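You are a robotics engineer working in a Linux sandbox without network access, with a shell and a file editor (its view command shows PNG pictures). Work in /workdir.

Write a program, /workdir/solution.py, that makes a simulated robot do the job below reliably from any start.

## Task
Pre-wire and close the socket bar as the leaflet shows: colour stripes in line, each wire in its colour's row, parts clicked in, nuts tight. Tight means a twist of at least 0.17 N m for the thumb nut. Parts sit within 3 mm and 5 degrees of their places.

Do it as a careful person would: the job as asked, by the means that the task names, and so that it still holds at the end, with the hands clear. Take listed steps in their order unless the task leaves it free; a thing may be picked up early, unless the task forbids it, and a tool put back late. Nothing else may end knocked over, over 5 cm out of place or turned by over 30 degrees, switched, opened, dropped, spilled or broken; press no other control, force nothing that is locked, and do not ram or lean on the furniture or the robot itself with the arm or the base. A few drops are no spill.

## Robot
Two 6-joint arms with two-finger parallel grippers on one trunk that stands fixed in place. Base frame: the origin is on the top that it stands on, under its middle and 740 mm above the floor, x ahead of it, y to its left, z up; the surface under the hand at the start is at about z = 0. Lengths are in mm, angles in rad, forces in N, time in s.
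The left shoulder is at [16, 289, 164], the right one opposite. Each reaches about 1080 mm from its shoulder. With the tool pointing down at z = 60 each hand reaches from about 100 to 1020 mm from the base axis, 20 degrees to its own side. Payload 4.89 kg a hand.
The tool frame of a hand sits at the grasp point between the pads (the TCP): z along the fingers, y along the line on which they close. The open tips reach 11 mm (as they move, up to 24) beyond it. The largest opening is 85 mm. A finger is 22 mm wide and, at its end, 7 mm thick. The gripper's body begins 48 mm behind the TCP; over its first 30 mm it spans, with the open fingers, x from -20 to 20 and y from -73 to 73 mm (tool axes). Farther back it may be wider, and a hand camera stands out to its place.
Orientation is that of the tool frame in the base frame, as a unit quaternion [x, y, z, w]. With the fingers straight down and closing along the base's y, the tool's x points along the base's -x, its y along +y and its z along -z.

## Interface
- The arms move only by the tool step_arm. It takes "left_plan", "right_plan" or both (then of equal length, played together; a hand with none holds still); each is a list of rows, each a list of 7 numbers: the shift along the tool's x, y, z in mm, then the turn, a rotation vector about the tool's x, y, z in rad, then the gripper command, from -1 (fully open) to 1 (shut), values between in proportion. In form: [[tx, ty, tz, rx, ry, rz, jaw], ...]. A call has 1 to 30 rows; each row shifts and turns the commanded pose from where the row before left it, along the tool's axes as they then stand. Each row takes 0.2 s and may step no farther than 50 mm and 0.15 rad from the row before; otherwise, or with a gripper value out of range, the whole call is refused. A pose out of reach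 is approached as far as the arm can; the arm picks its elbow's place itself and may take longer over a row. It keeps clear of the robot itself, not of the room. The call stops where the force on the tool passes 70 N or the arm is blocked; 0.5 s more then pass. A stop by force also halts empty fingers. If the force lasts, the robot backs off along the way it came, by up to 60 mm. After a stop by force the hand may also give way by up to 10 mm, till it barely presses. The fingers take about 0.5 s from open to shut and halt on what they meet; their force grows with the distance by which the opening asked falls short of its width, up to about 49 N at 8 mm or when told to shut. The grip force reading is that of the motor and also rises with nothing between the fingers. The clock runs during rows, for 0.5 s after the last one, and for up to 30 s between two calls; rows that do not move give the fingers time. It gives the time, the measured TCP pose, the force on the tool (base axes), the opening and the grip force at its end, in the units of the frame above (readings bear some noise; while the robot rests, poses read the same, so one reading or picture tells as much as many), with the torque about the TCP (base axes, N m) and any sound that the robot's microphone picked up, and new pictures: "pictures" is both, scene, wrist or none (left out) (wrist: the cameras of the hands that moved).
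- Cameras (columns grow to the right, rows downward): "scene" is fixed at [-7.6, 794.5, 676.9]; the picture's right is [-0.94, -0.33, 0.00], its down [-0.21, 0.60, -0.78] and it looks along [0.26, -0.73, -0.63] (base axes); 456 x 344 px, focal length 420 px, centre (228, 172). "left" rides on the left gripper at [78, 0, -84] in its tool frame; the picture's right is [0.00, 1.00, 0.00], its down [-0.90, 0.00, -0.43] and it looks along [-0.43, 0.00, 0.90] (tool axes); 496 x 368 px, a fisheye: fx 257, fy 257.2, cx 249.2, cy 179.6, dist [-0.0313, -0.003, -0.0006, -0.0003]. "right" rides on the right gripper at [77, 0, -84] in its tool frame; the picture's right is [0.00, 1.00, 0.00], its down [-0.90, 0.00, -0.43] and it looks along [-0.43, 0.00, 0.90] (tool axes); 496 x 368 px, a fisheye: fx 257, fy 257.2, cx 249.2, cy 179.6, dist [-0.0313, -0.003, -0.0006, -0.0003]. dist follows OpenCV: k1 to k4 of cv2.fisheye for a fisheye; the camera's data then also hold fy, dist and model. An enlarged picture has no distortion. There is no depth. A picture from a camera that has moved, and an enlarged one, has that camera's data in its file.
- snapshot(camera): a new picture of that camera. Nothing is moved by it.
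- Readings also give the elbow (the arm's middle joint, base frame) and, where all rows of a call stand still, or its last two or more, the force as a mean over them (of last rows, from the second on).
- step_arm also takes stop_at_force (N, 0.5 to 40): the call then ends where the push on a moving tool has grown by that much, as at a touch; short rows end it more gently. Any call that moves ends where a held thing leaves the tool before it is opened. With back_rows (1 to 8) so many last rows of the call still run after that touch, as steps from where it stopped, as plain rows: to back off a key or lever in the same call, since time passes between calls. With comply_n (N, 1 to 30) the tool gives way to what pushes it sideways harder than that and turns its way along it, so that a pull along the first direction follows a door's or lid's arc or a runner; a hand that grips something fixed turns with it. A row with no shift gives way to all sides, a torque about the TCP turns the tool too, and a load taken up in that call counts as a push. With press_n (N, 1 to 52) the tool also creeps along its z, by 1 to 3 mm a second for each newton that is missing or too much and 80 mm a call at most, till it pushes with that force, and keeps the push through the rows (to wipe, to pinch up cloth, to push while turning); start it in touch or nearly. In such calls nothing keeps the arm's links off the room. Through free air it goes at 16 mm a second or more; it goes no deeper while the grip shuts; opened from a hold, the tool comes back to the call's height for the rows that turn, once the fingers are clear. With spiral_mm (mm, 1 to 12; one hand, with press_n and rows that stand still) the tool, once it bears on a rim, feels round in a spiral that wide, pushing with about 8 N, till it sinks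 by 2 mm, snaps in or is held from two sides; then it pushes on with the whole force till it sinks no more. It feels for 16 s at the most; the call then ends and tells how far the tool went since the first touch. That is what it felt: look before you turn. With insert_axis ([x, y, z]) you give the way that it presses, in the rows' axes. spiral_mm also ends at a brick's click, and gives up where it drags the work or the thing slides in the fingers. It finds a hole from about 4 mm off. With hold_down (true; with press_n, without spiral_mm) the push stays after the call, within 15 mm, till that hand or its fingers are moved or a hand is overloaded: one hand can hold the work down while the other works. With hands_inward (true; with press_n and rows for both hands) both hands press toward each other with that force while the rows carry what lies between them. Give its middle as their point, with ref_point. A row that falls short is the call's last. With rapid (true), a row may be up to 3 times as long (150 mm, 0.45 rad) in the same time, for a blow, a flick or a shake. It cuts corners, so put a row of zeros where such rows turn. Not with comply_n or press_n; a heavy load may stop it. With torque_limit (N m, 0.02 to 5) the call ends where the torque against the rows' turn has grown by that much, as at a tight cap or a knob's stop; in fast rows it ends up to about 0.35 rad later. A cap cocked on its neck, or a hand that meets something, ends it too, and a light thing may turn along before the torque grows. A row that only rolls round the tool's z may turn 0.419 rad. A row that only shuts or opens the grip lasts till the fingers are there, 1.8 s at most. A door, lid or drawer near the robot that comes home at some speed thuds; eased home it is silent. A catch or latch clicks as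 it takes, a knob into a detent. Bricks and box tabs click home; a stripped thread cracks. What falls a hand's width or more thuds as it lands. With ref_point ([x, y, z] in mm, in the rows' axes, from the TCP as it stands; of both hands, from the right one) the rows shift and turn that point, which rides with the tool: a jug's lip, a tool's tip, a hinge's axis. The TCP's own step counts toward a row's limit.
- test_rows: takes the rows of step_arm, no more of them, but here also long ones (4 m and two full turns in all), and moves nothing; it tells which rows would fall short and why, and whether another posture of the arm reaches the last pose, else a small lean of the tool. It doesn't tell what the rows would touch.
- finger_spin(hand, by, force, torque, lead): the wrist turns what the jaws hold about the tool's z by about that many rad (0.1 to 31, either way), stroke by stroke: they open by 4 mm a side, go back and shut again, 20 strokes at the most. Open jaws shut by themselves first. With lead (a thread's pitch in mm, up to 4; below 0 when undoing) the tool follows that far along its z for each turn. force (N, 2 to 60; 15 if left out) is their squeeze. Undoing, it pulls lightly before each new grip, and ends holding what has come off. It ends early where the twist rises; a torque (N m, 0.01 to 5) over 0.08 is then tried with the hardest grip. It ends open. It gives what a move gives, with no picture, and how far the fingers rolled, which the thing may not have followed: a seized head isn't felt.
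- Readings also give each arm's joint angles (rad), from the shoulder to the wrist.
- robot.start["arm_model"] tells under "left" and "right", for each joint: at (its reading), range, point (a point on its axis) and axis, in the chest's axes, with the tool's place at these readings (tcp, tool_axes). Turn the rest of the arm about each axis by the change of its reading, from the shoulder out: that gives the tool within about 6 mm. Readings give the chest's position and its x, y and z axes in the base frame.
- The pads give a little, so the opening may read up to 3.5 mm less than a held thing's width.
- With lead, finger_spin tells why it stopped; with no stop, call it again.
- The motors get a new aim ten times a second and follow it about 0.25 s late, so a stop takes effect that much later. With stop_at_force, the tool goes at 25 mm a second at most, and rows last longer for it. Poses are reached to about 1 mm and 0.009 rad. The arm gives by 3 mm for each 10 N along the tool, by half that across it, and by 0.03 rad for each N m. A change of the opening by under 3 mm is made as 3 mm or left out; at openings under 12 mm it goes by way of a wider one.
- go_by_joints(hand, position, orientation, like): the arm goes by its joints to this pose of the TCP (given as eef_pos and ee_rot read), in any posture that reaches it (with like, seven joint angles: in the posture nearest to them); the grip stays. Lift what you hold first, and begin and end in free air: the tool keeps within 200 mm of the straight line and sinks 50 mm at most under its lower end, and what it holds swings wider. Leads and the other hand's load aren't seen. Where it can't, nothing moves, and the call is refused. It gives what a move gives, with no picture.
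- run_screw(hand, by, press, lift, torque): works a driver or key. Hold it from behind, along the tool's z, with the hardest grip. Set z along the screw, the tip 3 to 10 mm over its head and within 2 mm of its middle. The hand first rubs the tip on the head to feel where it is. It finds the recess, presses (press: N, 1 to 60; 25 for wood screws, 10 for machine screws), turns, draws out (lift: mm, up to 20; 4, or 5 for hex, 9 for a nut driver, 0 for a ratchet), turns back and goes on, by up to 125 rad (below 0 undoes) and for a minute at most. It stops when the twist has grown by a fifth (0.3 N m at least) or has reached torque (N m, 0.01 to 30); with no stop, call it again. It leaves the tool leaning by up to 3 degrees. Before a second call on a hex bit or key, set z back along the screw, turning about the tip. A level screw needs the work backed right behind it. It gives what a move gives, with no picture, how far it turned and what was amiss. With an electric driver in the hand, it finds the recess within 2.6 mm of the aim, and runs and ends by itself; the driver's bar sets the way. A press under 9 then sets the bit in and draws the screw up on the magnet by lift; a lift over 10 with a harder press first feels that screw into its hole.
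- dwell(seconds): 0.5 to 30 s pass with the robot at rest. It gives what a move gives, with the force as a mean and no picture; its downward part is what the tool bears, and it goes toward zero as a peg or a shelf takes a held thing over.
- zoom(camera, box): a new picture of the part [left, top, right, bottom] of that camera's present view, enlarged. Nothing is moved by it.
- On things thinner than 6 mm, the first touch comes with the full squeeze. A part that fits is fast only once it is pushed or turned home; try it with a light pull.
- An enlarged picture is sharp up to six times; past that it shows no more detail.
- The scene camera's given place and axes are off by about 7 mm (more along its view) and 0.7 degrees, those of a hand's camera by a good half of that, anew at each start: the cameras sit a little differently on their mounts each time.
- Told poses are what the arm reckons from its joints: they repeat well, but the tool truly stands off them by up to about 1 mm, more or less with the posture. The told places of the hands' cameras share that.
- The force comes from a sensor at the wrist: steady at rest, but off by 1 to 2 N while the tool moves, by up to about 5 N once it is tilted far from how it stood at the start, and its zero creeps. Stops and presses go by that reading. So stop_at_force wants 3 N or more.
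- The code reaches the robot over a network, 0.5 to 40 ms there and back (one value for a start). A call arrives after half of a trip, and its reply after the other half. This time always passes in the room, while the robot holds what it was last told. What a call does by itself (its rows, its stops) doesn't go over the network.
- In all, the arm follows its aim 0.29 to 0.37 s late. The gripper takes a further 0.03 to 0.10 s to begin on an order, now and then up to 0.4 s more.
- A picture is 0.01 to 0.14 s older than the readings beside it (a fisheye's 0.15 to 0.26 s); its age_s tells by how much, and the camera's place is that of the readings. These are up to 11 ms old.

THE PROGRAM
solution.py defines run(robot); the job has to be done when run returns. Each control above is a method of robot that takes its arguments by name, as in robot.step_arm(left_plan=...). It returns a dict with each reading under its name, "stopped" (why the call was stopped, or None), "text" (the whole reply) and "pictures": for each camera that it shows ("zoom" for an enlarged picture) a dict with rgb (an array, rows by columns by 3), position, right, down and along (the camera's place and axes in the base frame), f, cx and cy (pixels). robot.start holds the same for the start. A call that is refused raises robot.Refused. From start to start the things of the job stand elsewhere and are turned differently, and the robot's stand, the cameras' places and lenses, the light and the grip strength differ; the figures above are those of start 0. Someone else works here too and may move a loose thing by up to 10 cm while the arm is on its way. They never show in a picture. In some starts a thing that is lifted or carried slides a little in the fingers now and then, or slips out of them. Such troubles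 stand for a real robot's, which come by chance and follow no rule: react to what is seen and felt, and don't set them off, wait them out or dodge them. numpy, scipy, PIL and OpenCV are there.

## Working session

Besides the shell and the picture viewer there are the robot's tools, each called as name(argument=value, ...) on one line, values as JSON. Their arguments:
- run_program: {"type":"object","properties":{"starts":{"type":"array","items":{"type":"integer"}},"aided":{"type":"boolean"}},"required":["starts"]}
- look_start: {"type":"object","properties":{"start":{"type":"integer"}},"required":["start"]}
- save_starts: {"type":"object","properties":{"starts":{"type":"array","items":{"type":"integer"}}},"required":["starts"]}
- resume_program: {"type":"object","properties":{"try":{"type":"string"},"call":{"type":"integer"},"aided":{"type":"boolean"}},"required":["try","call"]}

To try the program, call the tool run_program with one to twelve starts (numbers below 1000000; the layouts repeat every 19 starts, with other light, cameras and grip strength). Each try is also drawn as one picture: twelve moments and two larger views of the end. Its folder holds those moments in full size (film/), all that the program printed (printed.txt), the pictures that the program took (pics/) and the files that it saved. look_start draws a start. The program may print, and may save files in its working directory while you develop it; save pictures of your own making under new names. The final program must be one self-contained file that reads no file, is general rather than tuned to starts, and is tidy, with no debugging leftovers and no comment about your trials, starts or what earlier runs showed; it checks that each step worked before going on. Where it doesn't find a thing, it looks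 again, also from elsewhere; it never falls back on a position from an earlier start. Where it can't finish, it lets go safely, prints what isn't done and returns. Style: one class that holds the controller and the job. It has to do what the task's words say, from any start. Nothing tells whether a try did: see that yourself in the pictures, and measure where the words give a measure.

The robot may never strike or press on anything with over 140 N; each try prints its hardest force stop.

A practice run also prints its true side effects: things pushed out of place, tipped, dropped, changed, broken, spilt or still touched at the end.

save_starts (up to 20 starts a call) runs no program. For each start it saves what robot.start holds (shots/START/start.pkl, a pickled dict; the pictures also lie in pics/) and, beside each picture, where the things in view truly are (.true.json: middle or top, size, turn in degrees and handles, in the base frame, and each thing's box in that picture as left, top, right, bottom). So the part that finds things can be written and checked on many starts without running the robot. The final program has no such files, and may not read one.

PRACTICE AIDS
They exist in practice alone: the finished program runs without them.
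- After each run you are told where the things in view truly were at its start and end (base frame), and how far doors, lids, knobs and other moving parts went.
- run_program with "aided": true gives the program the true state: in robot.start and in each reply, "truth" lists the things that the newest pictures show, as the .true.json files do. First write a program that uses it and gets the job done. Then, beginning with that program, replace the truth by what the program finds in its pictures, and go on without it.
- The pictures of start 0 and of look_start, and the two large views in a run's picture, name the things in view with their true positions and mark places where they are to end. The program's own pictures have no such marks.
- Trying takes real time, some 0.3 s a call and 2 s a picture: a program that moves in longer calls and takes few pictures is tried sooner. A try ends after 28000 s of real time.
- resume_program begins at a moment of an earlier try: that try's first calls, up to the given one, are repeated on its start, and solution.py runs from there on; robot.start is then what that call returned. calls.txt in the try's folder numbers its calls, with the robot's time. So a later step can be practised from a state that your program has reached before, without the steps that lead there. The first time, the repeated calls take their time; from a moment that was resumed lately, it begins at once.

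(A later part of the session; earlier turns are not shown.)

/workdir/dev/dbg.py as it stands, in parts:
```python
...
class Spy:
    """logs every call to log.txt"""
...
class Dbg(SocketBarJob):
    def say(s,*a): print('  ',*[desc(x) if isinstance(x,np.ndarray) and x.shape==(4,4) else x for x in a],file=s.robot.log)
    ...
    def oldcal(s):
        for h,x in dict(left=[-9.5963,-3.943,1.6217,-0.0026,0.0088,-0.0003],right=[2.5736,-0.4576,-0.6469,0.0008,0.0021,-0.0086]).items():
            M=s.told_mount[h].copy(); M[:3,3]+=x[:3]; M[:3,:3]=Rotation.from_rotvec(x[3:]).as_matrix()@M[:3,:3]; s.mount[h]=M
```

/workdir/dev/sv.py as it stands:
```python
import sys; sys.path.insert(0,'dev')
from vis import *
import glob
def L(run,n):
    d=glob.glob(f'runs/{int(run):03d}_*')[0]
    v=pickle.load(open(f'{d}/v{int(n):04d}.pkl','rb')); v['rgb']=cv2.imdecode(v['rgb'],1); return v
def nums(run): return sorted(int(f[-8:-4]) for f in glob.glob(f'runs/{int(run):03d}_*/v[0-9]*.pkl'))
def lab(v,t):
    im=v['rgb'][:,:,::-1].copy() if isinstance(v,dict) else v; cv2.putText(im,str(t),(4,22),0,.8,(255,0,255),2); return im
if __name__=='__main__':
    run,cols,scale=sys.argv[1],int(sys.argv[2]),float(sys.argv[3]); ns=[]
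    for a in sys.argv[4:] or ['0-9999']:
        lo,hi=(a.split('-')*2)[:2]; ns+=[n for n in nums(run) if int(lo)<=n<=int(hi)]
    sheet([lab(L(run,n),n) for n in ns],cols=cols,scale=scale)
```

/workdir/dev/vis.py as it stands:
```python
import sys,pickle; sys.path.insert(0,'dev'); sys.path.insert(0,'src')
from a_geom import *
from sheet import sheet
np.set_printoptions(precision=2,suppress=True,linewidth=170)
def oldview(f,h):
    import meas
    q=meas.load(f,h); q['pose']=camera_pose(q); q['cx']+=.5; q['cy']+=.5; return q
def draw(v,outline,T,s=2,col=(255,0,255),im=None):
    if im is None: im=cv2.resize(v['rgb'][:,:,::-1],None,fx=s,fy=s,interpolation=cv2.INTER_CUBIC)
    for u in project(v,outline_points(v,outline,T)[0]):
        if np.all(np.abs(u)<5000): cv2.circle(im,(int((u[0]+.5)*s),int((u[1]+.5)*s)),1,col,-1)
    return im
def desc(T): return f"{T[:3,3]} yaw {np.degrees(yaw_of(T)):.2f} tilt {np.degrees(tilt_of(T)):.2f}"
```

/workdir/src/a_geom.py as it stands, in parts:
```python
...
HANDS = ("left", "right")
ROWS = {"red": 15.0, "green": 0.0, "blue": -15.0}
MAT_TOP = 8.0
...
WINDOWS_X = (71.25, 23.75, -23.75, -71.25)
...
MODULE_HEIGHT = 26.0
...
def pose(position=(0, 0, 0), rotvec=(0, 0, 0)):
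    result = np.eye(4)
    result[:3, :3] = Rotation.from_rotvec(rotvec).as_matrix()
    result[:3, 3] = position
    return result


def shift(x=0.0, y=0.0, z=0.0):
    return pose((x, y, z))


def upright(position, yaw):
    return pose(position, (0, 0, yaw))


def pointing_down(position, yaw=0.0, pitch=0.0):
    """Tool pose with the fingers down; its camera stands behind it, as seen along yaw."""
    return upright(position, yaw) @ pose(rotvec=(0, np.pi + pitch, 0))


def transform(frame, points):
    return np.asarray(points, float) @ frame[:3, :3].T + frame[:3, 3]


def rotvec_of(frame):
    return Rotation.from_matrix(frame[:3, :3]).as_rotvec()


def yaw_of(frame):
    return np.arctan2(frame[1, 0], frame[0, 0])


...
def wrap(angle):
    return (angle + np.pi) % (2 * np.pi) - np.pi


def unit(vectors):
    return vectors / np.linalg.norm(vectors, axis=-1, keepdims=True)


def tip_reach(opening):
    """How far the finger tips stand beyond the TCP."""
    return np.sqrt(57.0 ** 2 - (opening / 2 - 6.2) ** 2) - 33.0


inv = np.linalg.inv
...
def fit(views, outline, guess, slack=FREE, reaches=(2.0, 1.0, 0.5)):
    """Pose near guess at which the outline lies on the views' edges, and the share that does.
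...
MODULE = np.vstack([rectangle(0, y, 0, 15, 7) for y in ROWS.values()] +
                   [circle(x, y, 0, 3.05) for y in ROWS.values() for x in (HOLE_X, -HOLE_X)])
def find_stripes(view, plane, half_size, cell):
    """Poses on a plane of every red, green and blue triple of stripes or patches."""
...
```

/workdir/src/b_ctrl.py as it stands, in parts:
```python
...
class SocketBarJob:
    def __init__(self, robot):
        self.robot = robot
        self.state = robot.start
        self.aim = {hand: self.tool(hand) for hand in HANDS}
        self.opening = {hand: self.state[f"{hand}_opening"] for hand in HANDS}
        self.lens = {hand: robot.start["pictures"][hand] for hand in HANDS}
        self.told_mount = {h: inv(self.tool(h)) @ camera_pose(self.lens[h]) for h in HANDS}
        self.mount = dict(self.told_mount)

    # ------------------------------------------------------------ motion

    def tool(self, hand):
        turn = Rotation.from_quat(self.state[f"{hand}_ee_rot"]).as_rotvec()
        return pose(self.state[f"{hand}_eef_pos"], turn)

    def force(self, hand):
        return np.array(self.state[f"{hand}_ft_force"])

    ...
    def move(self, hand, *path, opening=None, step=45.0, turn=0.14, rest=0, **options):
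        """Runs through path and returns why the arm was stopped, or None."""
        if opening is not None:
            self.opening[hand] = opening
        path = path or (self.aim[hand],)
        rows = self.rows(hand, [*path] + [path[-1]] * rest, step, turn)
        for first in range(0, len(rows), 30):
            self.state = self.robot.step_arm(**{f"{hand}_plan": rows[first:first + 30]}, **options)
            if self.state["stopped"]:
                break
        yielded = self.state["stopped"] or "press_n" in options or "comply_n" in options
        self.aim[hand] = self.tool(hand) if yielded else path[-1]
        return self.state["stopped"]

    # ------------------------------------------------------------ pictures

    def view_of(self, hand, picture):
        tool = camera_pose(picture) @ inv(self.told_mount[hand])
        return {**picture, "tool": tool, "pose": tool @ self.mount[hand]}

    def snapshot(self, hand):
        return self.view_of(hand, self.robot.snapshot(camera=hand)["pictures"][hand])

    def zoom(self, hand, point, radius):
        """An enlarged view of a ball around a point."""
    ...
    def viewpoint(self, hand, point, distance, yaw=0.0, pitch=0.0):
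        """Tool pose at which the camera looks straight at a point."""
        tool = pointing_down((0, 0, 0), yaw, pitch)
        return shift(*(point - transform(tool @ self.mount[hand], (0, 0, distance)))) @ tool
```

View /workdir/dev/a.png

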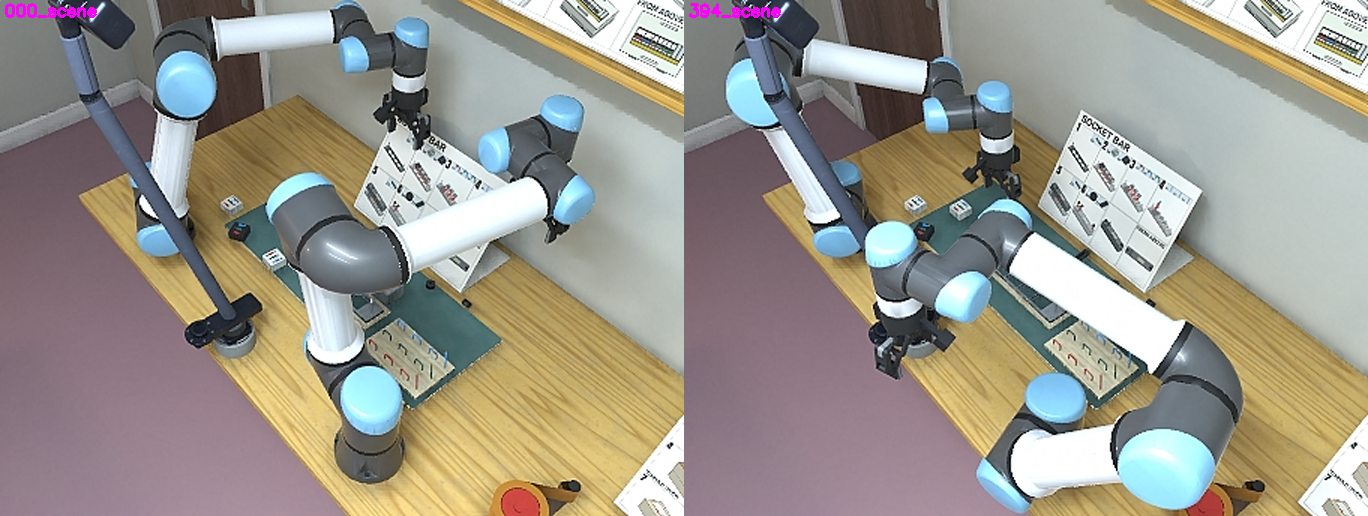

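```bash
cd /workdir
python3 - <<'E'
s=open('src/b_ctrl.py').read()
s=s.replace('''        self.mount = dict(self.told_mount)
''','''        self.mount = dict(self.told_mount)
        self.base = {h: np.array(robot.start["arm_model"][h]["point"][0][:2]) for h in HANDS}
        self.tucked = None
''')
s=s.replace('''    # ------------------------------------------------------------ pictures
''','''    def bearing(self, hand, position):
        """Direction in which the arm points with its tool at a position."""
        x, y = position[:2] - self.base[hand]
        return np.arctan2(y, x) - SIDE[hand] * np.arcsin(min(1, WRIST_OFFSET / np.hypot(x, y)))

    def route(self, hand, start, goal, height):
        """Poses from start to goal by way of a safe height, within the turn of the wrist."""
        ends = []
        for end in (start, goal):
            out = end[:2, 3] - self.base[hand]
            place = self.base[hand] + unit(out) * np.clip(np.linalg.norm(out), 245, 840)
            bearing = self.bearing(hand, place)
            yaw = np.arctan2(-end[0, 1], end[1, 1])
            lean = rotvec_of(inv(pointing_down((0, 0, 0), yaw)) @ end)
            ends.append(np.r_[place, max(height, end[2, 3]), bearing + wrap(yaw - bearing), lean])
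        path = []
        for values in np.linspace(*ends, 5):
            out = values[:2] - self.base[hand]
            values[:2] = self.base[hand] + unit(out) * max(np.linalg.norm(out), 245)
            path.append(pointing_down(values[:3], values[3]) @ pose(rotvec=values[4:]))
        return path + [goal]

    def swing(self, hand, bearing):
        """Turns the folded arm about its base."""
        here = self.bearing(hand, self.aim[hand][:3, 3])
        folded = pointing_down((220, WRIST_OFFSET * SIDE[hand], 350))
        path = [upright((*self.base[hand], 0), b) @ folded for b in np.linspace(here, bearing, 6)]
        self.move(hand, *self.route(hand, self.aim[hand], path[0], 350), *path[1:])

    def take_over(self, hand):
        """Tucks the other arm away behind the bench and brings this one out."""
        other = OTHER[hand]
        if self.tucked != other:
            self.swing(other, 1.5 * SIDE[other])
            if self.tucked == hand:
                self.swing(hand, -0.1 * SIDE[hand])
            self.tucked = other

    def travel(self, hand, goal, *then, height=CLEAR_HEIGHT, **options):
        path = self.route(hand, self.aim[hand], goal, height) + list(then)
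        return self.move(hand, *path, **options)

    # ------------------------------------------------------------ pictures
''')
open('src/b_ctrl.py','w').write(s)
s=open('src/a_geom.py').read()
s=s.replace('''ROWS = {''','''OTHER = {"left": "right", "right": "left"}
SIDE = {"left": -1, "right": 1}
WRIST_OFFSET = 134.0
CLEAR_HEIGHT = 150.0
ROWS = {''')
open('src/a_geom.py','w').write(s)
E
cat > dev/t1.py <<'E'
def run(robot):
  j=Dbg(Spy(robot)); j.oldcal(); h='right'
  try:
    j.swing('right',0.1)
    j.take_over(h)
    j.travel(h,j.viewpoint(h,np.array([300,-30,20]),200),rest=2)
    bar=upright((300.5,-29.9,20.2),np.pi/2)
    for n,(c,wx) in enumerate(zip([(216,264,34),(199,77,34),(324,246,34),(206,388,26)],WINDOWS_X)):
        c=np.array(c,float)
        j.travel(h,j.viewpoint(h,c,220,1.2,0.),opening=58,rest=2)
        v=j.zoom(h,c,45)
        T,q=fit([v],MODULE,find_stripes(v,shift(*c),(40,40),.5)[0],reaches=(2,1.5,1,.5)); j.say(T,q)
        yaw=yaw_of(T); k=0 if abs(wrap(yaw-1.2))<np.pi/2 else np.pi
        gz=tip_reach(45)-12
        G=pointing_down(T[:3,3]+(0,0,gz),yaw+k)
        j.travel(h,shift(z=40)@G,G,rest=1)
        j.move(h,opening=0)
        j.move(h,shift(z=60)@G,rest=1)
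        held=inv(G)@T; g=j.tool(h)@held
        v=j.zoom(h,g[:3,3],32); T2,q=fit([v],MODULE,g); held2=inv(v['tool'])@T2; j.say('held',inv(held)@held2,q)
        if q<.7: return
        goal=bar@shift(wx,0,MODULE_HEIGHT)@inv(held2)
        j.travel(h,shift(z=70)@goal,shift(z=3)@goal,rest=2)
        j.say('goal',goal)
        j.zoom(h,transform(bar,(wx,0,10)),45)
        j.move(h,shift(z=-16)@goal,step=2,stop_at_force=8)
        j.move(h,rest=5,press_n=15)
        j.move(h,rest=5,press_n=30)
        j.move(h,rest=5,press_n=50)
        j.move(h,opening=60)
        j.move(h,shift(z=60)@j.aim[h],rest=2)
        v=j.zoom(h,transform(bar,(wx,0,16)),45)
        T,q=fit([v],MODULE,find_stripes(v,bar@shift(wx,0,16),(24,24),.5)[0]); j.say('placed',inv(bar)@T,q)
  except Exception: j.say(traceback.format_exc())
E
./mk t1
```

```text
(no output)
```

run_program(starts=[0])

```text
start 0: the program ran to its end; ended at 50 s after 24 calls; force stops 0; side effects: bar socket1 is still touched; picture: runs/010_start0/film.png
truly, at the start (base frame, mm): back cover middle [469.0, 19.0, 28.0], turned -87.0 degrees; switch module middle [216.0, 264.0, 21.0], turned 23.0 degrees; socket module middle [199.0, 77.0, 21.0], turned 88.0 degrees; socket module middle [324.0, 246.0, 21.0], turned -41.0 degrees; socket module middle [206.0, 388.0, 13.0], turned -147.0 degrees; green link wire middle [280.0, -232.0, 24.0], turned -90.0 degrees; green link wire middle [280.0, -286.0, 24.0], turned -90.0 degrees; green link wire middle [280.0, -340.0, 24.0], turned -90.0 degrees; blue link wire middle [325.0, -232.0, 24.0], turned -90.0 degrees; blue link wire middle [325.0, -286.0, 24.0], turned -90.0 degrees; blue link wire middle [325.0, -340.0, 24.0], turned -90.0 degrees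; red link wire middle [235.0, -232.0, 24.0], turned -90.0 degrees; red link wire middle [235.0, -286.0, 24.0], turned -90.0 degrees; red link wire middle [235.0, -340.0, 24.0], turned -90.0 degrees; red tail wire middle [233.0, -380.0, 45.0], turned -90.0 degrees; green tail wire middle [278.0, -380.0, 45.0], turned -90.0 degrees
truly, at the end (base frame, mm): back cover middle [469.0, 19.0, 28.0], turned -87.0 degrees; switch module middle [301.0, 42.0, 22.0], turned -90.0 degrees; socket module middle [198.0, 77.0, 77.0], turned 88.0 degrees; socket module middle [324.0, 246.0, 21.0], turned -41.0 degrees; socket module middle [206.0, 388.0, 13.0], turned -147.0 degrees; green link wire middle [279.0, -232.0, 24.0], turned -90.0 degrees; green link wire middle [279.0, -286.0, 24.0], turned -90.0 degrees; green link wire middle [279.0, -340.0, 24.0], turned -90.0 degrees; blue link wire middle [324.0, -232.0, 24.0], turned -90.0 degrees; blue link wire middle [324.0, -286.0, 24.0], turned -90.0 degrees; blue link wire middle [324.0, -340.0, 24.0], turned -90.0 degrees; red link wire middle [234.0, -232.0, 24.0], turned -90.0 degrees; red link wire middle [234.0, -286.0, 24.0], turned -90.0 degrees; red link wire middle [234.0, -340.0, 24.0], turned -90.0 degrees; red tail wire middle [233.0, -380.0, 45.0], turned -90.0 degrees; green tail wire middle [278.0, -380.0, 45.0], turned -90.0 degrees
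```

```bash
cd /workdir; cut -c1-260 runs/010*/log.txt | head -70; python3 dev/sv.py 10 4 .6
```

```text
#1 4s step_a r [265.5, -264.6, 349.4] y6.0 t0.3 F[0.4, 0.1, -0.1] o85.2 g0.2  
#2 9s step_a l [-58.1, 192.3, 349.4] y-85.9 t0.3 F[0.8, -0.3, 0.0] o85.2 g0.0  
#3 12s step_a r [293.3, -30.6, 116.4] y0.1 t0.2 F[0.2, 0.1, 0.4] o85.2 g0.0  
#4 16s step_a r [211.6, 249.0, 147.9] y68.6 t0.1 F[0.7, -0.2, 0.2] o58.0 g0.0  
   [216.33 263.93  34.59] yaw -156.78 tilt 1.27 0.9479166666666666
#6 19s step_a r [216.9, 264.1, 43.7] y23.3 t0.0 F[0.6, 0.5, 0.3] o58.0 g0.0  
#7 20s step_a r [216.9, 264.1, 44.2] y23.3 t0.0 F[0.3, -0.2, 0.5] o44.8 g48.7  
#8 22s step_a r [216.9, 264.0, 103.6] y23.3 t0.0 F[-0.1, 0.3, -0.5] o44.8 g48.7  
   held [ 0.11 -0.45 -1.23] yaw 0.36 tilt 0.56 0.9791666666666666
#10 27s step_a r [301.2, 40.9, 59.4] y-90.3 t0.6 F[-0.1, -0.3, 0.3] o44.8 g47.9  
   goal [300.01  41.12  57.05] yaw 89.65 tilt 179.16
#12 29s step_a r [301.3, 40.7, 49.9] y-90.2 t0.9 F[0.2, -0.3, -1.6] o44.8 g48.9 {'stop_at_force': 8} stopped in row 9 (right hand): the force on the tool changed by as much as was asked; the commanded pose now lies on the row's line, as far along as the tool g
#13 31s step_a r [301.5, 41.0, 45.6] y-90.2 t0.8 F[-2.4, -4.1, 13.6] o44.8 g48.9 {'press_n': 15}  heard: snap
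#14 33s step_a r [301.4, 41.0, 44.6] y-90.3 t0.5 F[-4.9, -5.7, 29.0] o44.8 g48.2 {'press_n': 30} 
#15 35s step_a r [301.5, 41.1, 44.3] y-90.3 t0.8 F[-8.7, -11.4, 50.2] o44.8 g48.9 {'press_n': 50} 
#16 37s step_a r [301.4, 41.1, 44.3] y-90.3 t0.8 F[0.0, -0.7, 0.2] o60.0 g0.0  
#17 38s step_a r [300.6, 41.3, 85.3] y-90.3 t0.8 F[-0.2, 0.0, 0.1] o60.0 g0.0  
   placed [71.66 -1.28 14.26] yaw 0.09 tilt 0.86 0.9947916666666666
#19 44s step_a r [193.6, 62.7, 129.6] y68.4 t0.2 F[0.2, 0.6, 0.8] o60.0 g0.0  
   [199.65  78.06  33.54] yaw -91.75 tilt 0.74 1.0
#21 47s step_a r [200.7, 78.0, 26.5] y87.9 t1.0 F[0.0, -3.0, 8.0] o57.6 g2.1  
#22 49s step_a r [202.0, 79.3, 29.3] y87.9 t1.1 F[5.0, -1.1, 13.3] o44.8 g48.4  
#23 50s step_a r [199.0, 78.0, 84.5] y88.1 t0.2 F[0.3, 0.3, -0.6] o44.8 g48.2  
   held [ 1.86 -0.2   2.55] yaw -1.99 tilt 7.08 0.3125
```

View /workdir/dev/a.png

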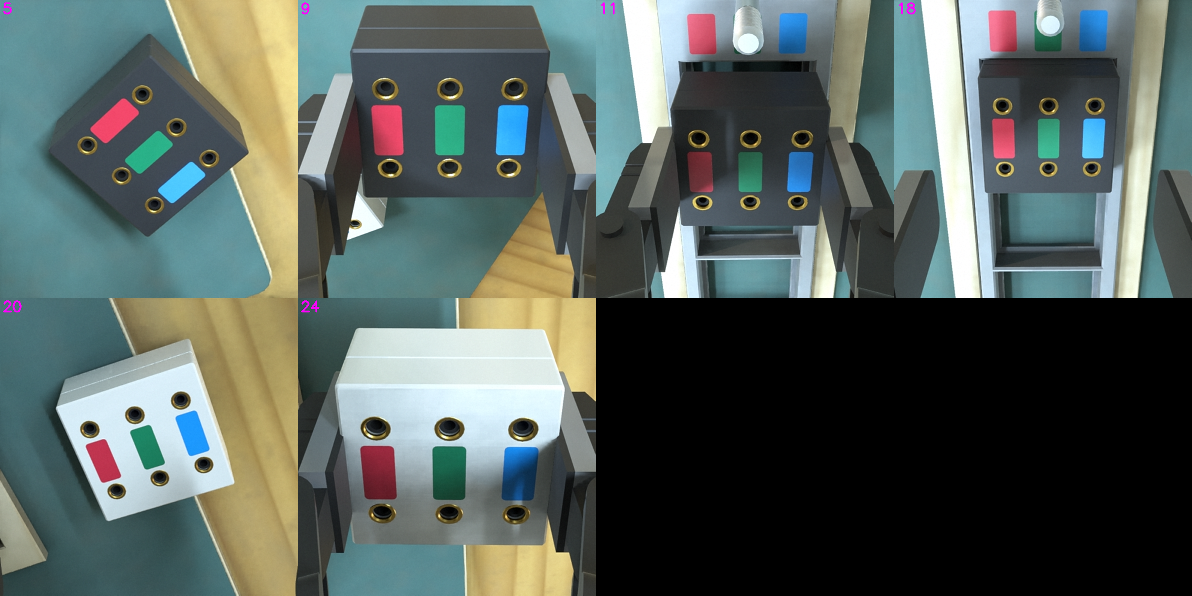

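```bash
cd /workdir; grep '#12' runs/010*/log.txt | cut -c150-; cat > dev/t3.py <<'E'
def run(robot):
  j=Dbg(Spy(robot)); j.oldcal(); h='left'
  def raw(dz,n=1,jaw=1,dx=0,**k): j.say('rows',dz,dx,n); j.state=j.robot.step_arm(left_plan=[[dx,0,dz,0,0,0,jaw]]*n,**k)
  try:
    j.travel(h,pointing_down((400,300,40)),opening=0,rest=2)
    raw(2,8,stop_at_force=5)
    raw(0,3); raw(-10); raw(0,2)
    raw(2,8,stop_at_force=5)
    raw(0,5,press_n=40)
    j.state=j.robot.dwell(seconds=1)
    raw(0,1); raw(0,3); raw(-2); raw(-5); raw(-10); raw(-20); raw(0,3)
    raw(2,20,stop_at_force=5)
    raw(0,5,press_n=40)
    raw(-30);raw(0,3)
    raw(2,20,stop_at_force=35)
    raw(0,3); raw(-20); raw(0,3)
    raw(2,15); raw(0,3); raw(0,3); raw(-30); raw(0,3)
    raw(2,20,stop_at_force=5)
    raw(0,5,press_n=20,spiral_mm=2)
    raw(-30);raw(0,3)
  except Exception: j.say(traceback.format_exc())
E
./mk t3
```

```text
tool changed by as much as was asked; the commanded pose now lies on the row's line, as far along as the tool got
```

run_program(starts=[18])

```text
start 18: the program ran to its end; ended at 65 s after 32 calls; force stops 0; side effects: none; picture: runs/011_start18/film.png
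truly, at the start (base frame, mm): back cover middle [376.0, -19.0, 28.0], turned -90.0 degrees; switch module middle [205.0, 284.0, 21.0], turned -60.0 degrees; socket module middle [218.0, 139.0, 21.0], turned 177.0 degrees; socket module middle [335.0, 290.0, 21.0], turned -89.0 degrees; socket module middle [252.0, 394.0, 13.0], turned -85.0 degrees; green link wire middle [280.0, -232.0, 24.0], turned -90.0 degrees; green link wire middle [280.0, -286.0, 24.0], turned -90.0 degrees; green link wire middle [280.0, -340.0, 24.0], turned -90.0 degrees; blue link wire middle [325.0, -232.0, 24.0], turned -90.0 degrees; blue link wire middle [325.0, -286.0, 24.0], turned -90.0 degrees; blue link wire middle [325.0, -340.0, 24.0], turned -90.0 degrees; red link wire middle [235.0, -232.0, 24.0], turned -90.0 degrees; red link wire middle [235.0, -286.0, 24.0], turned -90.0 degrees; red link wire middle [235.0, -340.0, 24.0], turned -90.0 degrees; red tail wire middle [233.0, -380.0, 45.0], turned -90.0 degrees; green tail wire middle [278.0, -380.0, 45.0], turned -90.0 degrees
truly, at the end (base frame, mm): back cover middle [376.0, -19.0, 28.0], turned -90.0 degrees; switch module middle [206.0, 284.0, 21.0], turned -60.0 degrees; socket module middle [218.0, 139.0, 21.0], turned 177.0 degrees; socket module middle [335.0, 290.0, 21.0], turned -89.0 degrees; socket module middle [252.0, 394.0, 13.0], turned -85.0 degrees; green link wire middle [279.0, -232.0, 24.0], turned -90.0 degrees; green link wire middle [279.0, -286.0, 24.0], turned -90.0 degrees; green link wire middle [279.0, -340.0, 24.0], turned -90.0 degrees; blue link wire middle [324.0, -232.0, 24.0], turned -90.0 degrees; blue link wire middle [324.0, -286.0, 24.0], turned -90.0 degrees; blue link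 wire middle [324.0, -340.0, 24.0], turned -90.0 degrees; red link wire middle [234.0, -232.0, 24.0], turned -90.0 degrees; red link wire middle [234.0, -286.0, 24.0], turned -90.0 degrees; red link wire middle [234.0, -340.0, 24.0], turned -90.0 degrees; red tail wire middle [232.0, -380.0, 45.0], turned -90.0 degrees; green tail wire middle [277.0, -380.0, 45.0], turned -90.0 degrees
```

```bash
cd /workdir; sed 's/ step_a l//; s/o0.0 g[0-9.]*//' runs/011*/log.txt | paste -sd' ' | sed 's/   rows/\nrows/g' | cut -c1-420
```

```text
#1 4s [400.3, 299.8, 40.0] y0.1 t0.3 F[-0.3, 0.1, 0.5]    
rows 2 0 8 #2 6s [400.5, 299.8, 31.2] y0.1 t0.3 F[-0.3, -0.2, 0.5]  {'stop_at_force': 5} stopped in row 7 (left hand): the force on the tool changed by as much as was asked; the commanded pose now lies on the row's line, as far along as the tool got 
rows 0 0 3 #3 7s [400.5, 299.8, 31.2] y0.1 t0.3 F[-0.2, -0.6, 0.3]    
rows -10 0 1 #4 8s [400.3, 299.6, 41.2] y0.1 t0.3 F[-0.5, -0.1, 0.2]    
rows 0 0 2 #5 9s [400.4, 299.6, 41.1] y0.1 t0.3 F[-0.3, 0.0, 0.0]    
rows 2 0 8 #6 11s [400.3, 299.7, 31.4] y0.1 t0.3 F[-0.5, 0.3, 0.9]  {'stop_at_force': 5} stopped in row 7 (left hand): the force on the tool changed by as much as was asked; the commanded pose now lies on the row's line, as far along as the tool got 
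rows 0 0 5 #7 12s [400.3, 299.7, 31.3] y0.1 t0.3 F[-10.9, 1.2, 39.0]  {'press_n': 40}  #8 14s dwell l [400.4, 299.7, 31.3] y0.1 t0.3 F[-10.6, 0.4, 39.3]  {'seconds': 1}  #8 14s dwell r [522.7, -387.7, 355.2] y0.1 t0.2 F[0.1, 0.3, -0.2] o85.3 g0.1 {'seconds': 1}  
rows 0 0 1 #9 15s [400.4, 299.7, 31.3] y0.1 t0.3 F[-10.4, 0.7, 39.3]    
rows 0 0 3 #10 16s [400.5, 299.7, 31.3] y0.1 t0.3 F[-10.5, 0.4, 39.2]    
rows -2 0 1 #11 17s [400.5, 299.7, 31.3] y0.1 t0.3 F[-9.9, 0.6, 33.5]    
rows -5 0 1 #12 18s [400.5, 299.7, 31.4] y0.1 t0.3 F[-5.7, 0.5, 18.6]    
rows -10 0 1 #13 18s [400.4, 299.6, 35.2] y0.1 t0.3 F[-0.2, -0.4, 0.3]    
rows -20 0 1 #14 19s [400.3, 299.8, 55.2] y0.1 t0.2 F[0.1, -0.1, -0.5]    
rows 0 0 3 #15 21s [400.4, 299.8, 55.0] y0.1 t0.3 F[-0.3, -0.5, -0.5]    
rows 2 0 20 #16 24s [400.9, 299.9, 31.5] y0.1 t0.3 F[0.3, -0.4, 0.0]  {'stop_at_force': 5} stopped in row 14 (left hand): the force on the tool changed by as much as was asked; the commanded pose now lies on the row's line, as far along as the tool got 
rows 0 0 5 #17 26s [400.9, 299.9, 31.4] y0.1 t0.3 F[-11.6, -0.4, 41.4]  {'press_n': 40}  
rows -30 0 1 #18 26s [400.8, 299.8, 47.1] y0.1 t0.3 F[0.2, 0.5, -0.5]    
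rows 0 0 3 #19 28s [400.9, 299.8, 47.3] y0.1 t0.3 F[-0.1, 0.2, -0.9]    
rows 2 0 20 #20 31s [401.0, 300.1, 31.5] y0.1 t0.3 F[0.2, -0.9, 0.7]  {'stop_at_force': 35} stopped in row 15 (left hand): the force on the tool changed by as much as was asked; the commanded pose now lies on the row's line, as far along as the tool got 
rows 0 0 3 #21 32s [401.0, 300.2, 31.5] y0.1 t0.3 F[0.0, -0.7, -0.1]    
rows -20 0 1 #22 33s [400.3, 300.1, 50.8] y0.1 t0.3 F[-0.6, -0.5, 0.1]    
rows 0 0 3 #23 34s [400.6, 300.1, 50.7] y0.1 t0.3 F[-0.5, -0.5, 0.0]    
rows 2 0 15 #24 38s [401.2, 299.9, 31.3] y0.1 t0.3 F[-8.6, 0.5, 30.1]    
rows 0 0 3 #25 39s [401.2, 299.9, 31.3] y0.1 t0.3 F[-8.2, 0.5, 29.8]    
rows 0 0 3 #26 40s [401.3, 299.9, 31.3] y0.1 t0.3 F[-8.1, 0.5, 29.3]    
rows -30 0 1 #27 41s [400.3, 299.5, 51.2] y0.1 t0.3 F[-0.5, 0.4, -0.6]    
rows 0 0 3 #28 42s [400.6, 299.5, 51.3] y0.1 t0.3 F[-0.4, 0.0, -0.6]    
rows 2 0 20 #29 45s [400.5, 300.0, 31.4] y0.1 t0.3 F[-0.1, 0.0, 0.4]  {'stop_at_force': 5} stopped in row 12 (left hand): the force on the tool changed by as much as was asked; the commanded pose now lies on the row's line, as far along as the tool got 
rows 0 0 5 #30 63s [401.5, 299.6, 31.4] y-1.5 t0.3 F[2.5, 2.5, 8.6]  {'press_n': 20, 'spiral_mm': 2}  the left tool went since the first touch: [0.8, -0.6, 0.0] 
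rows -30 0 1 #31 63s [399.5, 298.7, 58.9] y-0.1 t0.3 F[0.0, -0.1, -0.1]    
rows 0 0 3 #32 65s [399.8, 298.4, 59.0] y0.0 t0.3 F[0.2, 0.1, -0.6]   
```

```bash
cd /workdir
python3 - <<'E'
s=open('src/b_ctrl.py').read()
a=s.index('        yielded = self.state'); b=s.index('    def bearing')
s=s[:a]+'''        self.aim[hand] = path[-1]
        if self.state["stopped"] or "press_n" in options or "out of reach" in self.state["text"]:
            self.aim[hand] = self.tool(hand) @ shift(z=self.load(hand) / STIFFNESS)
        return self.state["stopped"]

    def settle(self, hand, goal, within=0.35):
        """Closes the last gap between the measured pose and goal, in free air."""
        for _ in range(4):
            miss = inv(goal) @ self.tool(hand)
            if np.linalg.norm(miss[:3, 3]) < within and np.linalg.norm(rotvec_of(miss)) < 0.005:
                break
            self.aim[hand] = self.aim[hand] @ pose(0.8 * miss[:3, 3], 0.8 * rotvec_of(miss))
            self.move(hand, goal, rest=1)

    def load(self, hand):
        """The force with which the tool pushes along its fingers."""
        return float(-self.force(hand) @ self.tool(hand)[:3, 2])

'''+s[b:]
open('src/b_ctrl.py','w').write(s)
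s=open('src/a_geom.py').read()
s=s.replace('''ROWS = {''','''STIFFNESS = 3.0
ROWS = {''')
open('src/a_geom.py','w').write(s)
E
cat > dev/t1.py <<'E'
def run(robot):
  j=Dbg(Spy(robot)); j.oldcal(); h='right'
  try:
    j.swing('right',0.1)
    j.take_over(h)
    j.travel(h,j.viewpoint(h,np.array([300,-30,20]),200),rest=2)
    bar=upright((300.5,-29.9,20.2),np.pi/2)
    for n,(c,wx) in enumerate(zip([(216,264,34),(199,77,34),(324,246,34),(206,388,26)],WINDOWS_X)):
        c=np.array(c,float)
        j.travel(h,j.viewpoint(h,c,220,1.2,0.),opening=58,rest=2)
        v=j.zoom(h,c,45)
        T,q=fit([v],MODULE,find_stripes(v,shift(*c),(40,40),.5)[0],reaches=(2,1.5,1,.5)); j.say(T,q)
        yaw=yaw_of(T); k=0 if abs(wrap(yaw-1.2))<np.pi/2 else np.pi
        gz=tip_reach(45)-12
        G=pointing_down(T[:3,3]+(0,0,gz),yaw+k)
        j.travel(h,shift(z=40)@G,G,rest=1)
        j.move(h,opening=0)
        j.move(h,shift(z=60)@G,rest=1)
        held=inv(G)@T; g=j.tool(h)@held
        v=j.zoom(h,g[:3,3],32); T2,q=fit([v],MODULE,g); held2=inv(v['tool'])@T2; j.say('held',inv(held)@held2,q)
        if q<.7: return
        goal=bar@shift(wx,0,MODULE_HEIGHT)@inv(held2)
        j.travel(h,shift(z=70)@goal,shift(z=3)@goal,rest=2)
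        j.settle(h,shift(z=3)@goal)
        j.say('goal',goal)
        for dz in (-4,-7,-10,-13,-17,-22):
            j.move(h,shift(z=dz)@goal,step=3)
        j.move(h,shift(z=-11)@goal)
        j.move(h,opening=60)
        j.move(h,shift(z=60)@j.aim[h],rest=2)
        v=j.zoom(h,transform(bar,(wx,0,16)),45)
        T,q=fit([v],MODULE,find_stripes(v,bar@shift(wx,0,16),(24,24),.5)[0]); j.say('placed',inv(bar)@T,q)
    h='left'; j.take_over(h)
    j.travel(h,j.viewpoint(h,np.array([280,-232,30]),170),opening=38,rest=2)
  except Exception: j.say(traceback.format_exc())
E
./mk t1
```

```text
(no output)
```

run_program(starts=[0])

```text
start 0: the program ran to its end; ended at 115 s after 73 calls; force stops 0; side effects: bar socket3 is still touched; picture: runs/012_start0/film.png
truly, at the start (base frame, mm): back cover middle [469.0, 19.0, 28.0], turned -87.0 degrees; switch module middle [216.0, 264.0, 21.0], turned 23.0 degrees; socket module middle [199.0, 77.0, 21.0], turned 88.0 degrees; socket module middle [324.0, 246.0, 21.0], turned -41.0 degrees; socket module middle [206.0, 388.0, 13.0], turned -147.0 degrees; green link wire middle [280.0, -232.0, 24.0], turned -90.0 degrees; green link wire middle [280.0, -286.0, 24.0], turned -90.0 degrees; green link wire middle [280.0, -340.0, 24.0], turned -90.0 degrees; blue link wire middle [325.0, -232.0, 24.0], turned -90.0 degrees; blue link wire middle [325.0, -286.0, 24.0], turned -90.0 degrees; blue link wire middle [325.0, -340.0, 24.0], turned -90.0 degrees; red link wire middle [235.0, -232.0, 24.0], turned -90.0 degrees; red link wire middle [235.0, -286.0, 24.0], turned -90.0 degrees; red link wire middle [235.0, -340.0, 24.0], turned -90.0 degrees; red tail wire middle [233.0, -380.0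, 45.0], turned -90.0 degrees; green tail wire middle [278.0, -380.0, 45.0], turned -90.0 degrees
truly, at the end (base frame, mm): back cover middle [469.0, 19.0, 28.0], turned -87.0 degrees; switch module middle [300.0, 42.0, 22.0], turned -90.0 degrees; socket module middle [300.0, -6.0, 22.0], turned -90.0 degrees; socket module middle [300.0, -54.0, 22.0], turned -90.0 degrees; socket module middle [205.0, 388.0, 64.0], turned -147.0 degrees; green link wire middle [279.0, -232.0, 24.0], turned -90.0 degrees; green link wire middle [279.0, -286.0, 24.0], turned -90.0 degrees; green link wire middle [280.0, -340.0, 24.0], turned -90.0 degrees; blue link wire middle [324.0, -232.0, 24.0], turned -90.0 degrees; blue link wire middle [324.0, -286.0, 24.0], turned -90.0 degrees; blue link wire middle [325.0, -340.0, 24.0], turned -90.0 degrees; red link wire middle [234.0, -232.0, 24.0], turned -90.0 degrees; red link wire middle [234.0, -286.0, 24.0], turned -90.0 degrees; red link wire middle [235.0, -340.0, 24.0], turned -90.0 degrees; red tail wire middle [233.0, -380.0, 45.0], turned -90.0 degrees; green tail wire middle [278.0, -380.0, 45.0], turned -90.0 degrees
```

```bash
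cd /workdir; sed 's/ step_a//' runs/012*/log.txt | cut -c1-200 | tail -n +5
```

```text
   [216.23 264.33  34.34] yaw -156.74 tilt 1.15 0.9635416666666666
#6 19s r [217.7, 264.3, 43.2] y23.2 t0.1 F[0.5, 0.5, 0.3] o58.0 g0.0  
#7 20s r [217.6, 264.2, 43.7] y23.2 t0.0 F[0.1, -0.3, 0.6] o44.8 g48.7  
#8 22s r [217.2, 264.0, 103.7] y23.2 t0.0 F[-0.2, 0.4, -0.5] o44.8 g49.0  
   held [ 0.69 -0.44 -1.09] yaw 0.31 tilt 0.56 0.9166666666666666
#10 27s r [300.2, 40.2, 59.5] y-90.5 t0.5 F[-0.1, -0.3, 0.3] o44.8 g48.5  
#11 28s r [300.2, 40.2, 59.6] y-90.5 t0.5 F[0.0, 0.1, 0.3] o44.8 g49.0  
#12 29s r [300.0, 41.0, 60.3] y-90.0 t0.8 F[0.1, 0.3, -0.2] o44.8 g48.9  
#13 30s r [300.5, 40.1, 59.8] y-90.5 t0.5 F[-0.1, 0.2, -0.2] o44.8 g48.2  
#14 31s r [300.0, 41.1, 59.7] y-90.5 t0.5 F[-0.1, -0.2, -0.6] o44.8 g48.7  
   goal [300.    40.59  56.91] yaw 89.70 tilt 179.41
#15 33s r [300.2, 41.0, 54.3] y-90.5 t0.5 F[-0.1, -0.4, 3.7] o44.8 g48.7  
#16 34s r [299.8, 41.0, 51.9] y-90.5 t0.5 F[-1.0, -1.2, 4.6] o44.8 g48.8  
#17 35s r [300.0, 41.0, 50.5] y-90.5 t0.5 F[-1.8, -2.5, 8.2] o44.8 g48.6  
#18 36s r [300.2, 41.0, 49.3] y-90.5 t0.5 F[-2.7, -3.8, 13.8] o44.8 g48.5  
#19 37s r [300.0, 41.0, 45.4] y-90.5 t0.5 F[-2.4, -2.7, 13.2] o44.8 g48.9   heard: snap
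#20 38s r [300.4, 41.0, 44.7] y-90.5 t0.4 F[-3.3, -4.5, 25.8] o44.8 g48.6  
#21 39s r [300.1, 41.0, 45.3] y-90.5 t0.7 F[0.1, 0.4, -0.5] o44.8 g48.6  
#22 40s r [300.1, 40.8, 46.5] y-90.5 t0.8 F[0.4, -0.1, 0.1] o59.6 g0.1  
#23 41s r [300.2, 41.0, 106.2] y-90.5 t0.8 F[0.1, 0.1, -0.5] o59.6 g0.1  
   placed [71.87  0.33 14.03] yaw -0.00 tilt 0.96 0.9895833333333334
#25 47s r [193.9, 62.7, 148.7] y68.9 t0.4 F[0.0, -0.1, 0.4] o59.6 g0.1  
   [199.45  77.95  33.7 ] yaw -91.70 tilt 0.82 1.0
#27 49s r [199.4, 78.7, 43.3] y88.3 t0.4 F[-0.2, 0.0, 1.2] o59.6 g0.1  
#28 51s r [199.3, 78.6, 43.8] y88.3 t0.5 F[0.1, 0.3, 0.1] o45.2 g48.5  
#29 52s r [199.4, 77.8, 103.8] y88.3 t0.4 F[-0.1, -0.3, -0.5] o45.2 g48.8  
   held [ 0.94 -0.36 -1.06] yaw 0.30 tilt 0.72 0.9947916666666666
#31 59s r [300.5, -7.0, 60.0] y-90.1 t0.7 F[-0.2, 0.0, -0.8] o44.8 g48.8  
#32 60s r [300.4, -7.1, 60.1] y-90.2 t0.6 F[0.0, -0.3, -0.7] o44.8 g47.9  
#33 61s r [300.5, -7.1, 60.0] y-90.1 t0.2 F[0.0, -0.4, -0.4] o44.8 g49.1  
#34 62s r [300.5, -7.1, 59.8] y-90.6 t0.2 F[0.0, -0.3, -0.5] o44.8 g48.4  
#35 63s r [299.3, -6.5, 59.8] y-90.1 t0.2 F[0.6, -0.4, -0.1] o44.8 g48.6  
#36 64s r [300.2, -7.3, 59.4] y-90.5 t0.3 F[0.1, -0.4, -0.3] o44.8 g48.3  
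   goal [300.11  -7.09  56.89] yaw 89.70 tilt 179.85
#37 65s r [300.7, -6.8, 54.5] y-90.6 t0.3 F[0.2, -0.8, 3.2] o44.8 g48.5  
#38 66s r [301.0, -6.8, 52.8] y-90.5 t0.3 F[-0.7, -1.9, 8.1] o44.8 g48.5  
#39 67s r [300.7, -6.9, 50.1] y-90.5 t0.2 F[-1.3, -1.8, 10.7] o44.8 g48.8  
#40 68s r [300.9, -6.9, 49.4] y-90.5 t0.2 F[-2.7, -3.0, 15.7] o44.8 g48.5  
#41 70s r [301.0, -7.1, 46.5] y-90.4 t0.1 F[-3.4, -4.0, 17.7] o44.8 g48.7  
#42 71s r [301.0, -6.8, 44.5] y-90.4 t0.2 F[-3.8, -5.2, 25.9] o44.8 g48.5   heard: snap
#43 72s r [300.0, -7.2, 44.7] y-90.5 t0.3 F[0.3, -0.3, -1.8] o44.8 g48.7  
#44 73s r [299.9, -7.2, 45.6] y-90.5 t0.1 F[-0.1, -0.4, 0.8] o60.0 g0.1  
#45 74s r [300.6, -7.2, 105.7] y-90.5 t0.3 F[0.2, -0.1, 0.2] o60.0 g0.1  
   placed [23.87  0.29 13.84] yaw -0.19 tilt 0.76 1.0
#47 80s r [319.5, 232.0, 148.6] y68.6 t0.2 F[0.5, -0.4, 0.4] o60.0 g0.0  
   [324.25 246.52  34.23] yaw 139.87 tilt 0.58 1.0
#49 84s r [325.2, 246.7, 43.5] y139.5 t0.2 F[0.7, 0.0, 0.7] o60.0 g0.2  
#50 86s r [325.2, 246.6, 43.8] y139.5 t0.3 F[0.3, -0.4, 1.2] o44.8 g48.4  
#51 87s r [325.2, 246.5, 103.7] y139.5 t0.2 F[0.3, 0.1, -0.3] o44.8 g48.5  
   held [ 0.49  0.36 -1.3 ] yaw 0.32 tilt 0.80 1.0
#53 90s r [301.4, -54.1, 60.8] y89.7 t0.6 F[0.5, 0.3, -0.1] o44.8 g49.0  
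#54 92s r [301.5, -54.2, 59.9] y89.7 t0.6 F[0.2, -0.1, 0.0] o44.8 g48.4  
#55 93s r [300.7, -54.4, 59.9] y89.7 t0.6 F[0.2, 0.0, 0.0] o44.8 g48.5  
#56 94s r [300.1, -53.4, 60.7] y89.7 t0.6 F[-0.5, 0.1, -0.2] o44.8 g49.1  
#57 95s r [301.7, -54.0, 59.6] y89.7 t0.4 F[0.0, -0.7, -0.3] o44.8 g48.9  
   goal [300.9  -54.05  57.12] yaw -90.31 tilt 179.51
#58 96s r [301.2, -54.1, 54.4] y89.7 t0.4 F[-0.5, -0.6, 3.4] o44.8 g48.8  
#59 97s r [301.4, -54.1, 52.5] y89.7 t0.3 F[-1.8, -2.6, 7.3] o44.8 g48.4  
#60 98s r [301.4, -54.3, 50.4] y89.8 t0.4 F[-1.2, -2.1, 8.1] o44.8 g48.6  
#61 99s r [301.3, -54.1, 49.0] y89.8 t0.4 F[-2.3, -2.9, 14.6] o44.8 g48.6  
#62 100s r [301.4, -54.1, 44.9] y89.8 t0.3 F[-3.1, -2.1, 15.2] o44.8 g49.0   heard: snap
#63 101s r [301.3, -54.1, 44.8] y89.8 t0.3 F[-6.4, -5.1, 27.2] o44.8 g48.9  
#64 102s r [301.3, -54.1, 45.0] y89.7 t0.3 F[0.9, 0.6, -0.5] o44.8 g49.2  
#65 103s r [301.1, -54.2, 46.0] y89.7 t0.3 F[0.5, -0.3, 0.7] o60.0 g0.0  
#66 105s r [301.3, -54.2, 106.3] y89.7 t0.3 F[0.3, -0.5, 0.1] o60.0 g0.0  
   placed [-23.92  -0.5   13.84] yaw 0.08 tilt 0.97 1.0
#68 109s r [201.1, 373.1, 141.3] y68.7 t0.2 F[0.5, 0.6, 0.2] o59.6 g0.0  
   [206.56 388.34  25.64] yaw 32.97 tilt 1.04 1.0
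#70 112s r [207.1, 387.8, 43.9] y33.1 t0.2 F[0.4, 0.4, 0.7] o59.6 g0.0   right hand out of reach, approached as far as the arm can: row 12 (row 12: the arm would meet the robot's body; short by 8.0 mm
#71 113s r [207.0, 387.8, 44.3] y33.1 t0.2 F[0.4, 0.6, 0.7] o45.2 g49.1  
#72 115s r [207.0, 388.4, 95.6] y33.1 t0.2 F[0.6, 0.4, -0.3] o45.2 g48.6  
   held [ 3.76 -0.04 -5.92] yaw -3.67 tilt 5.79 0.4166666666666667
```

```bash
cd /workdir
python3 - <<'E'
s=open('dev/t1.py').read()
s=s.replace("        gz=tip_reach","        if n==3: k+=np.pi\n        gz=tip_reach")
s=s.replace("        j.settle(h,shift(z=3)@goal)\n","").replace("(-4,-7,-10,-13,-17,-22)","(-24,)")
s=s.replace("  except","    j.save()\n  except")
open('dev/t1.py','w').write(s)
s=open('dev/dbg.py').read()
s+='''    def save(s):
        d={k:v for k,v in s.__dict__.items() if k!='robot'}
        pickle.dump(d,open(f'state{s.robot.n:04d}.pkl','wb')); s.say('saved',s.robot.n)
    @classmethod
    def restore(cls,robot,run,n):
        import glob
        s=cls.__new__(cls); s.__dict__.update(pickle.load(open(glob.glob(f'/workdir/runs/{run:03d}_*/state{n:04d}.pkl')[0],'rb')))
        s.robot=Spy(robot); s.robot.n=n; return s
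'''
open('dev/dbg.py','w').write(s)
E
./mk t1
```

```text
(no output)
```

run_program(starts=[0])

```text
start 0: the program ran to its end; ended at 92 s after 46 calls; force stops 0; side effects: none; picture: runs/013_start0/film.png
truly, at the start (base frame, mm): back cover middle [469.0, 19.0, 28.0], turned -87.0 degrees; switch module middle [216.0, 264.0, 21.0], turned 23.0 degrees; socket module middle [199.0, 77.0, 21.0], turned 88.0 degrees; socket module middle [324.0, 246.0, 21.0], turned -41.0 degrees; socket module middle [206.0, 388.0, 13.0], turned -147.0 degrees; green link wire middle [280.0, -232.0, 24.0], turned -90.0 degrees; green link wire middle [280.0, -286.0, 24.0], turned -90.0 degrees; green link wire middle [280.0, -340.0, 24.0], turned -90.0 degrees; blue link wire middle [325.0, -232.0, 24.0], turned -90.0 degrees; blue link wire middle [325.0, -286.0, 24.0], turned -90.0 degrees; blue link wire middle [325.0, -340.0, 24.0], turned -90.0 degrees; red link wire middle [235.0, -232.0, 24.0], turned -90.0 degrees; red link wire middle [235.0, -286.0, 24.0], turned -90.0 degrees; red link wire middle [235.0, -340.0, 24.0], turned -90.0 degrees; red tail wire middle [233.0, -380.0, 45.0], turned -90.0 degrees; green tail wire middle [278.0, -380.0, 45.0], turned -90.0 degrees
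truly, at the end (base frame, mm): back cover middle [469.0, 19.0, 28.0], turned -87.0 degrees; switch module middle [301.0, 42.0, 22.0], turned -90.0 degrees; socket module middle [301.0, -6.0, 22.0], turned -90.0 degrees; socket module middle [301.0, -54.0, 22.0], turned -90.0 degrees; socket module middle [207.0, 386.0, 13.0], turned -148.0 degrees; green link wire middle [279.0, -232.0, 24.0], turned -90.0 degrees; green link wire middle [279.0, -286.0, 24.0], turned -90.0 degrees; green link wire middle [279.0, -340.0, 24.0], turned -90.0 degrees; blue link wire middle [324.0, -232.0, 24.0], turned -90.0 degrees; blue link wire middle [324.0, -286.0, 24.0], turned -90.0 degrees; blue link wire middle [324.0, -340.0, 24.0], turned -90.0 degrees; red link wire middle [234.0, -232.0, 24.0], turned -90.0 degrees; red link wire middle [234.0, -286.0, 24.0], turned -90.0 degrees; red link wire middle [234.0, -340.0, 24.0], turned -90.0 degrees; red tail wire middle [233.0, -380.0, 45.0], turned -90.0 degrees; green tail wire middle [278.0, -380.0, 45.0], turned -90.0 degrees
```

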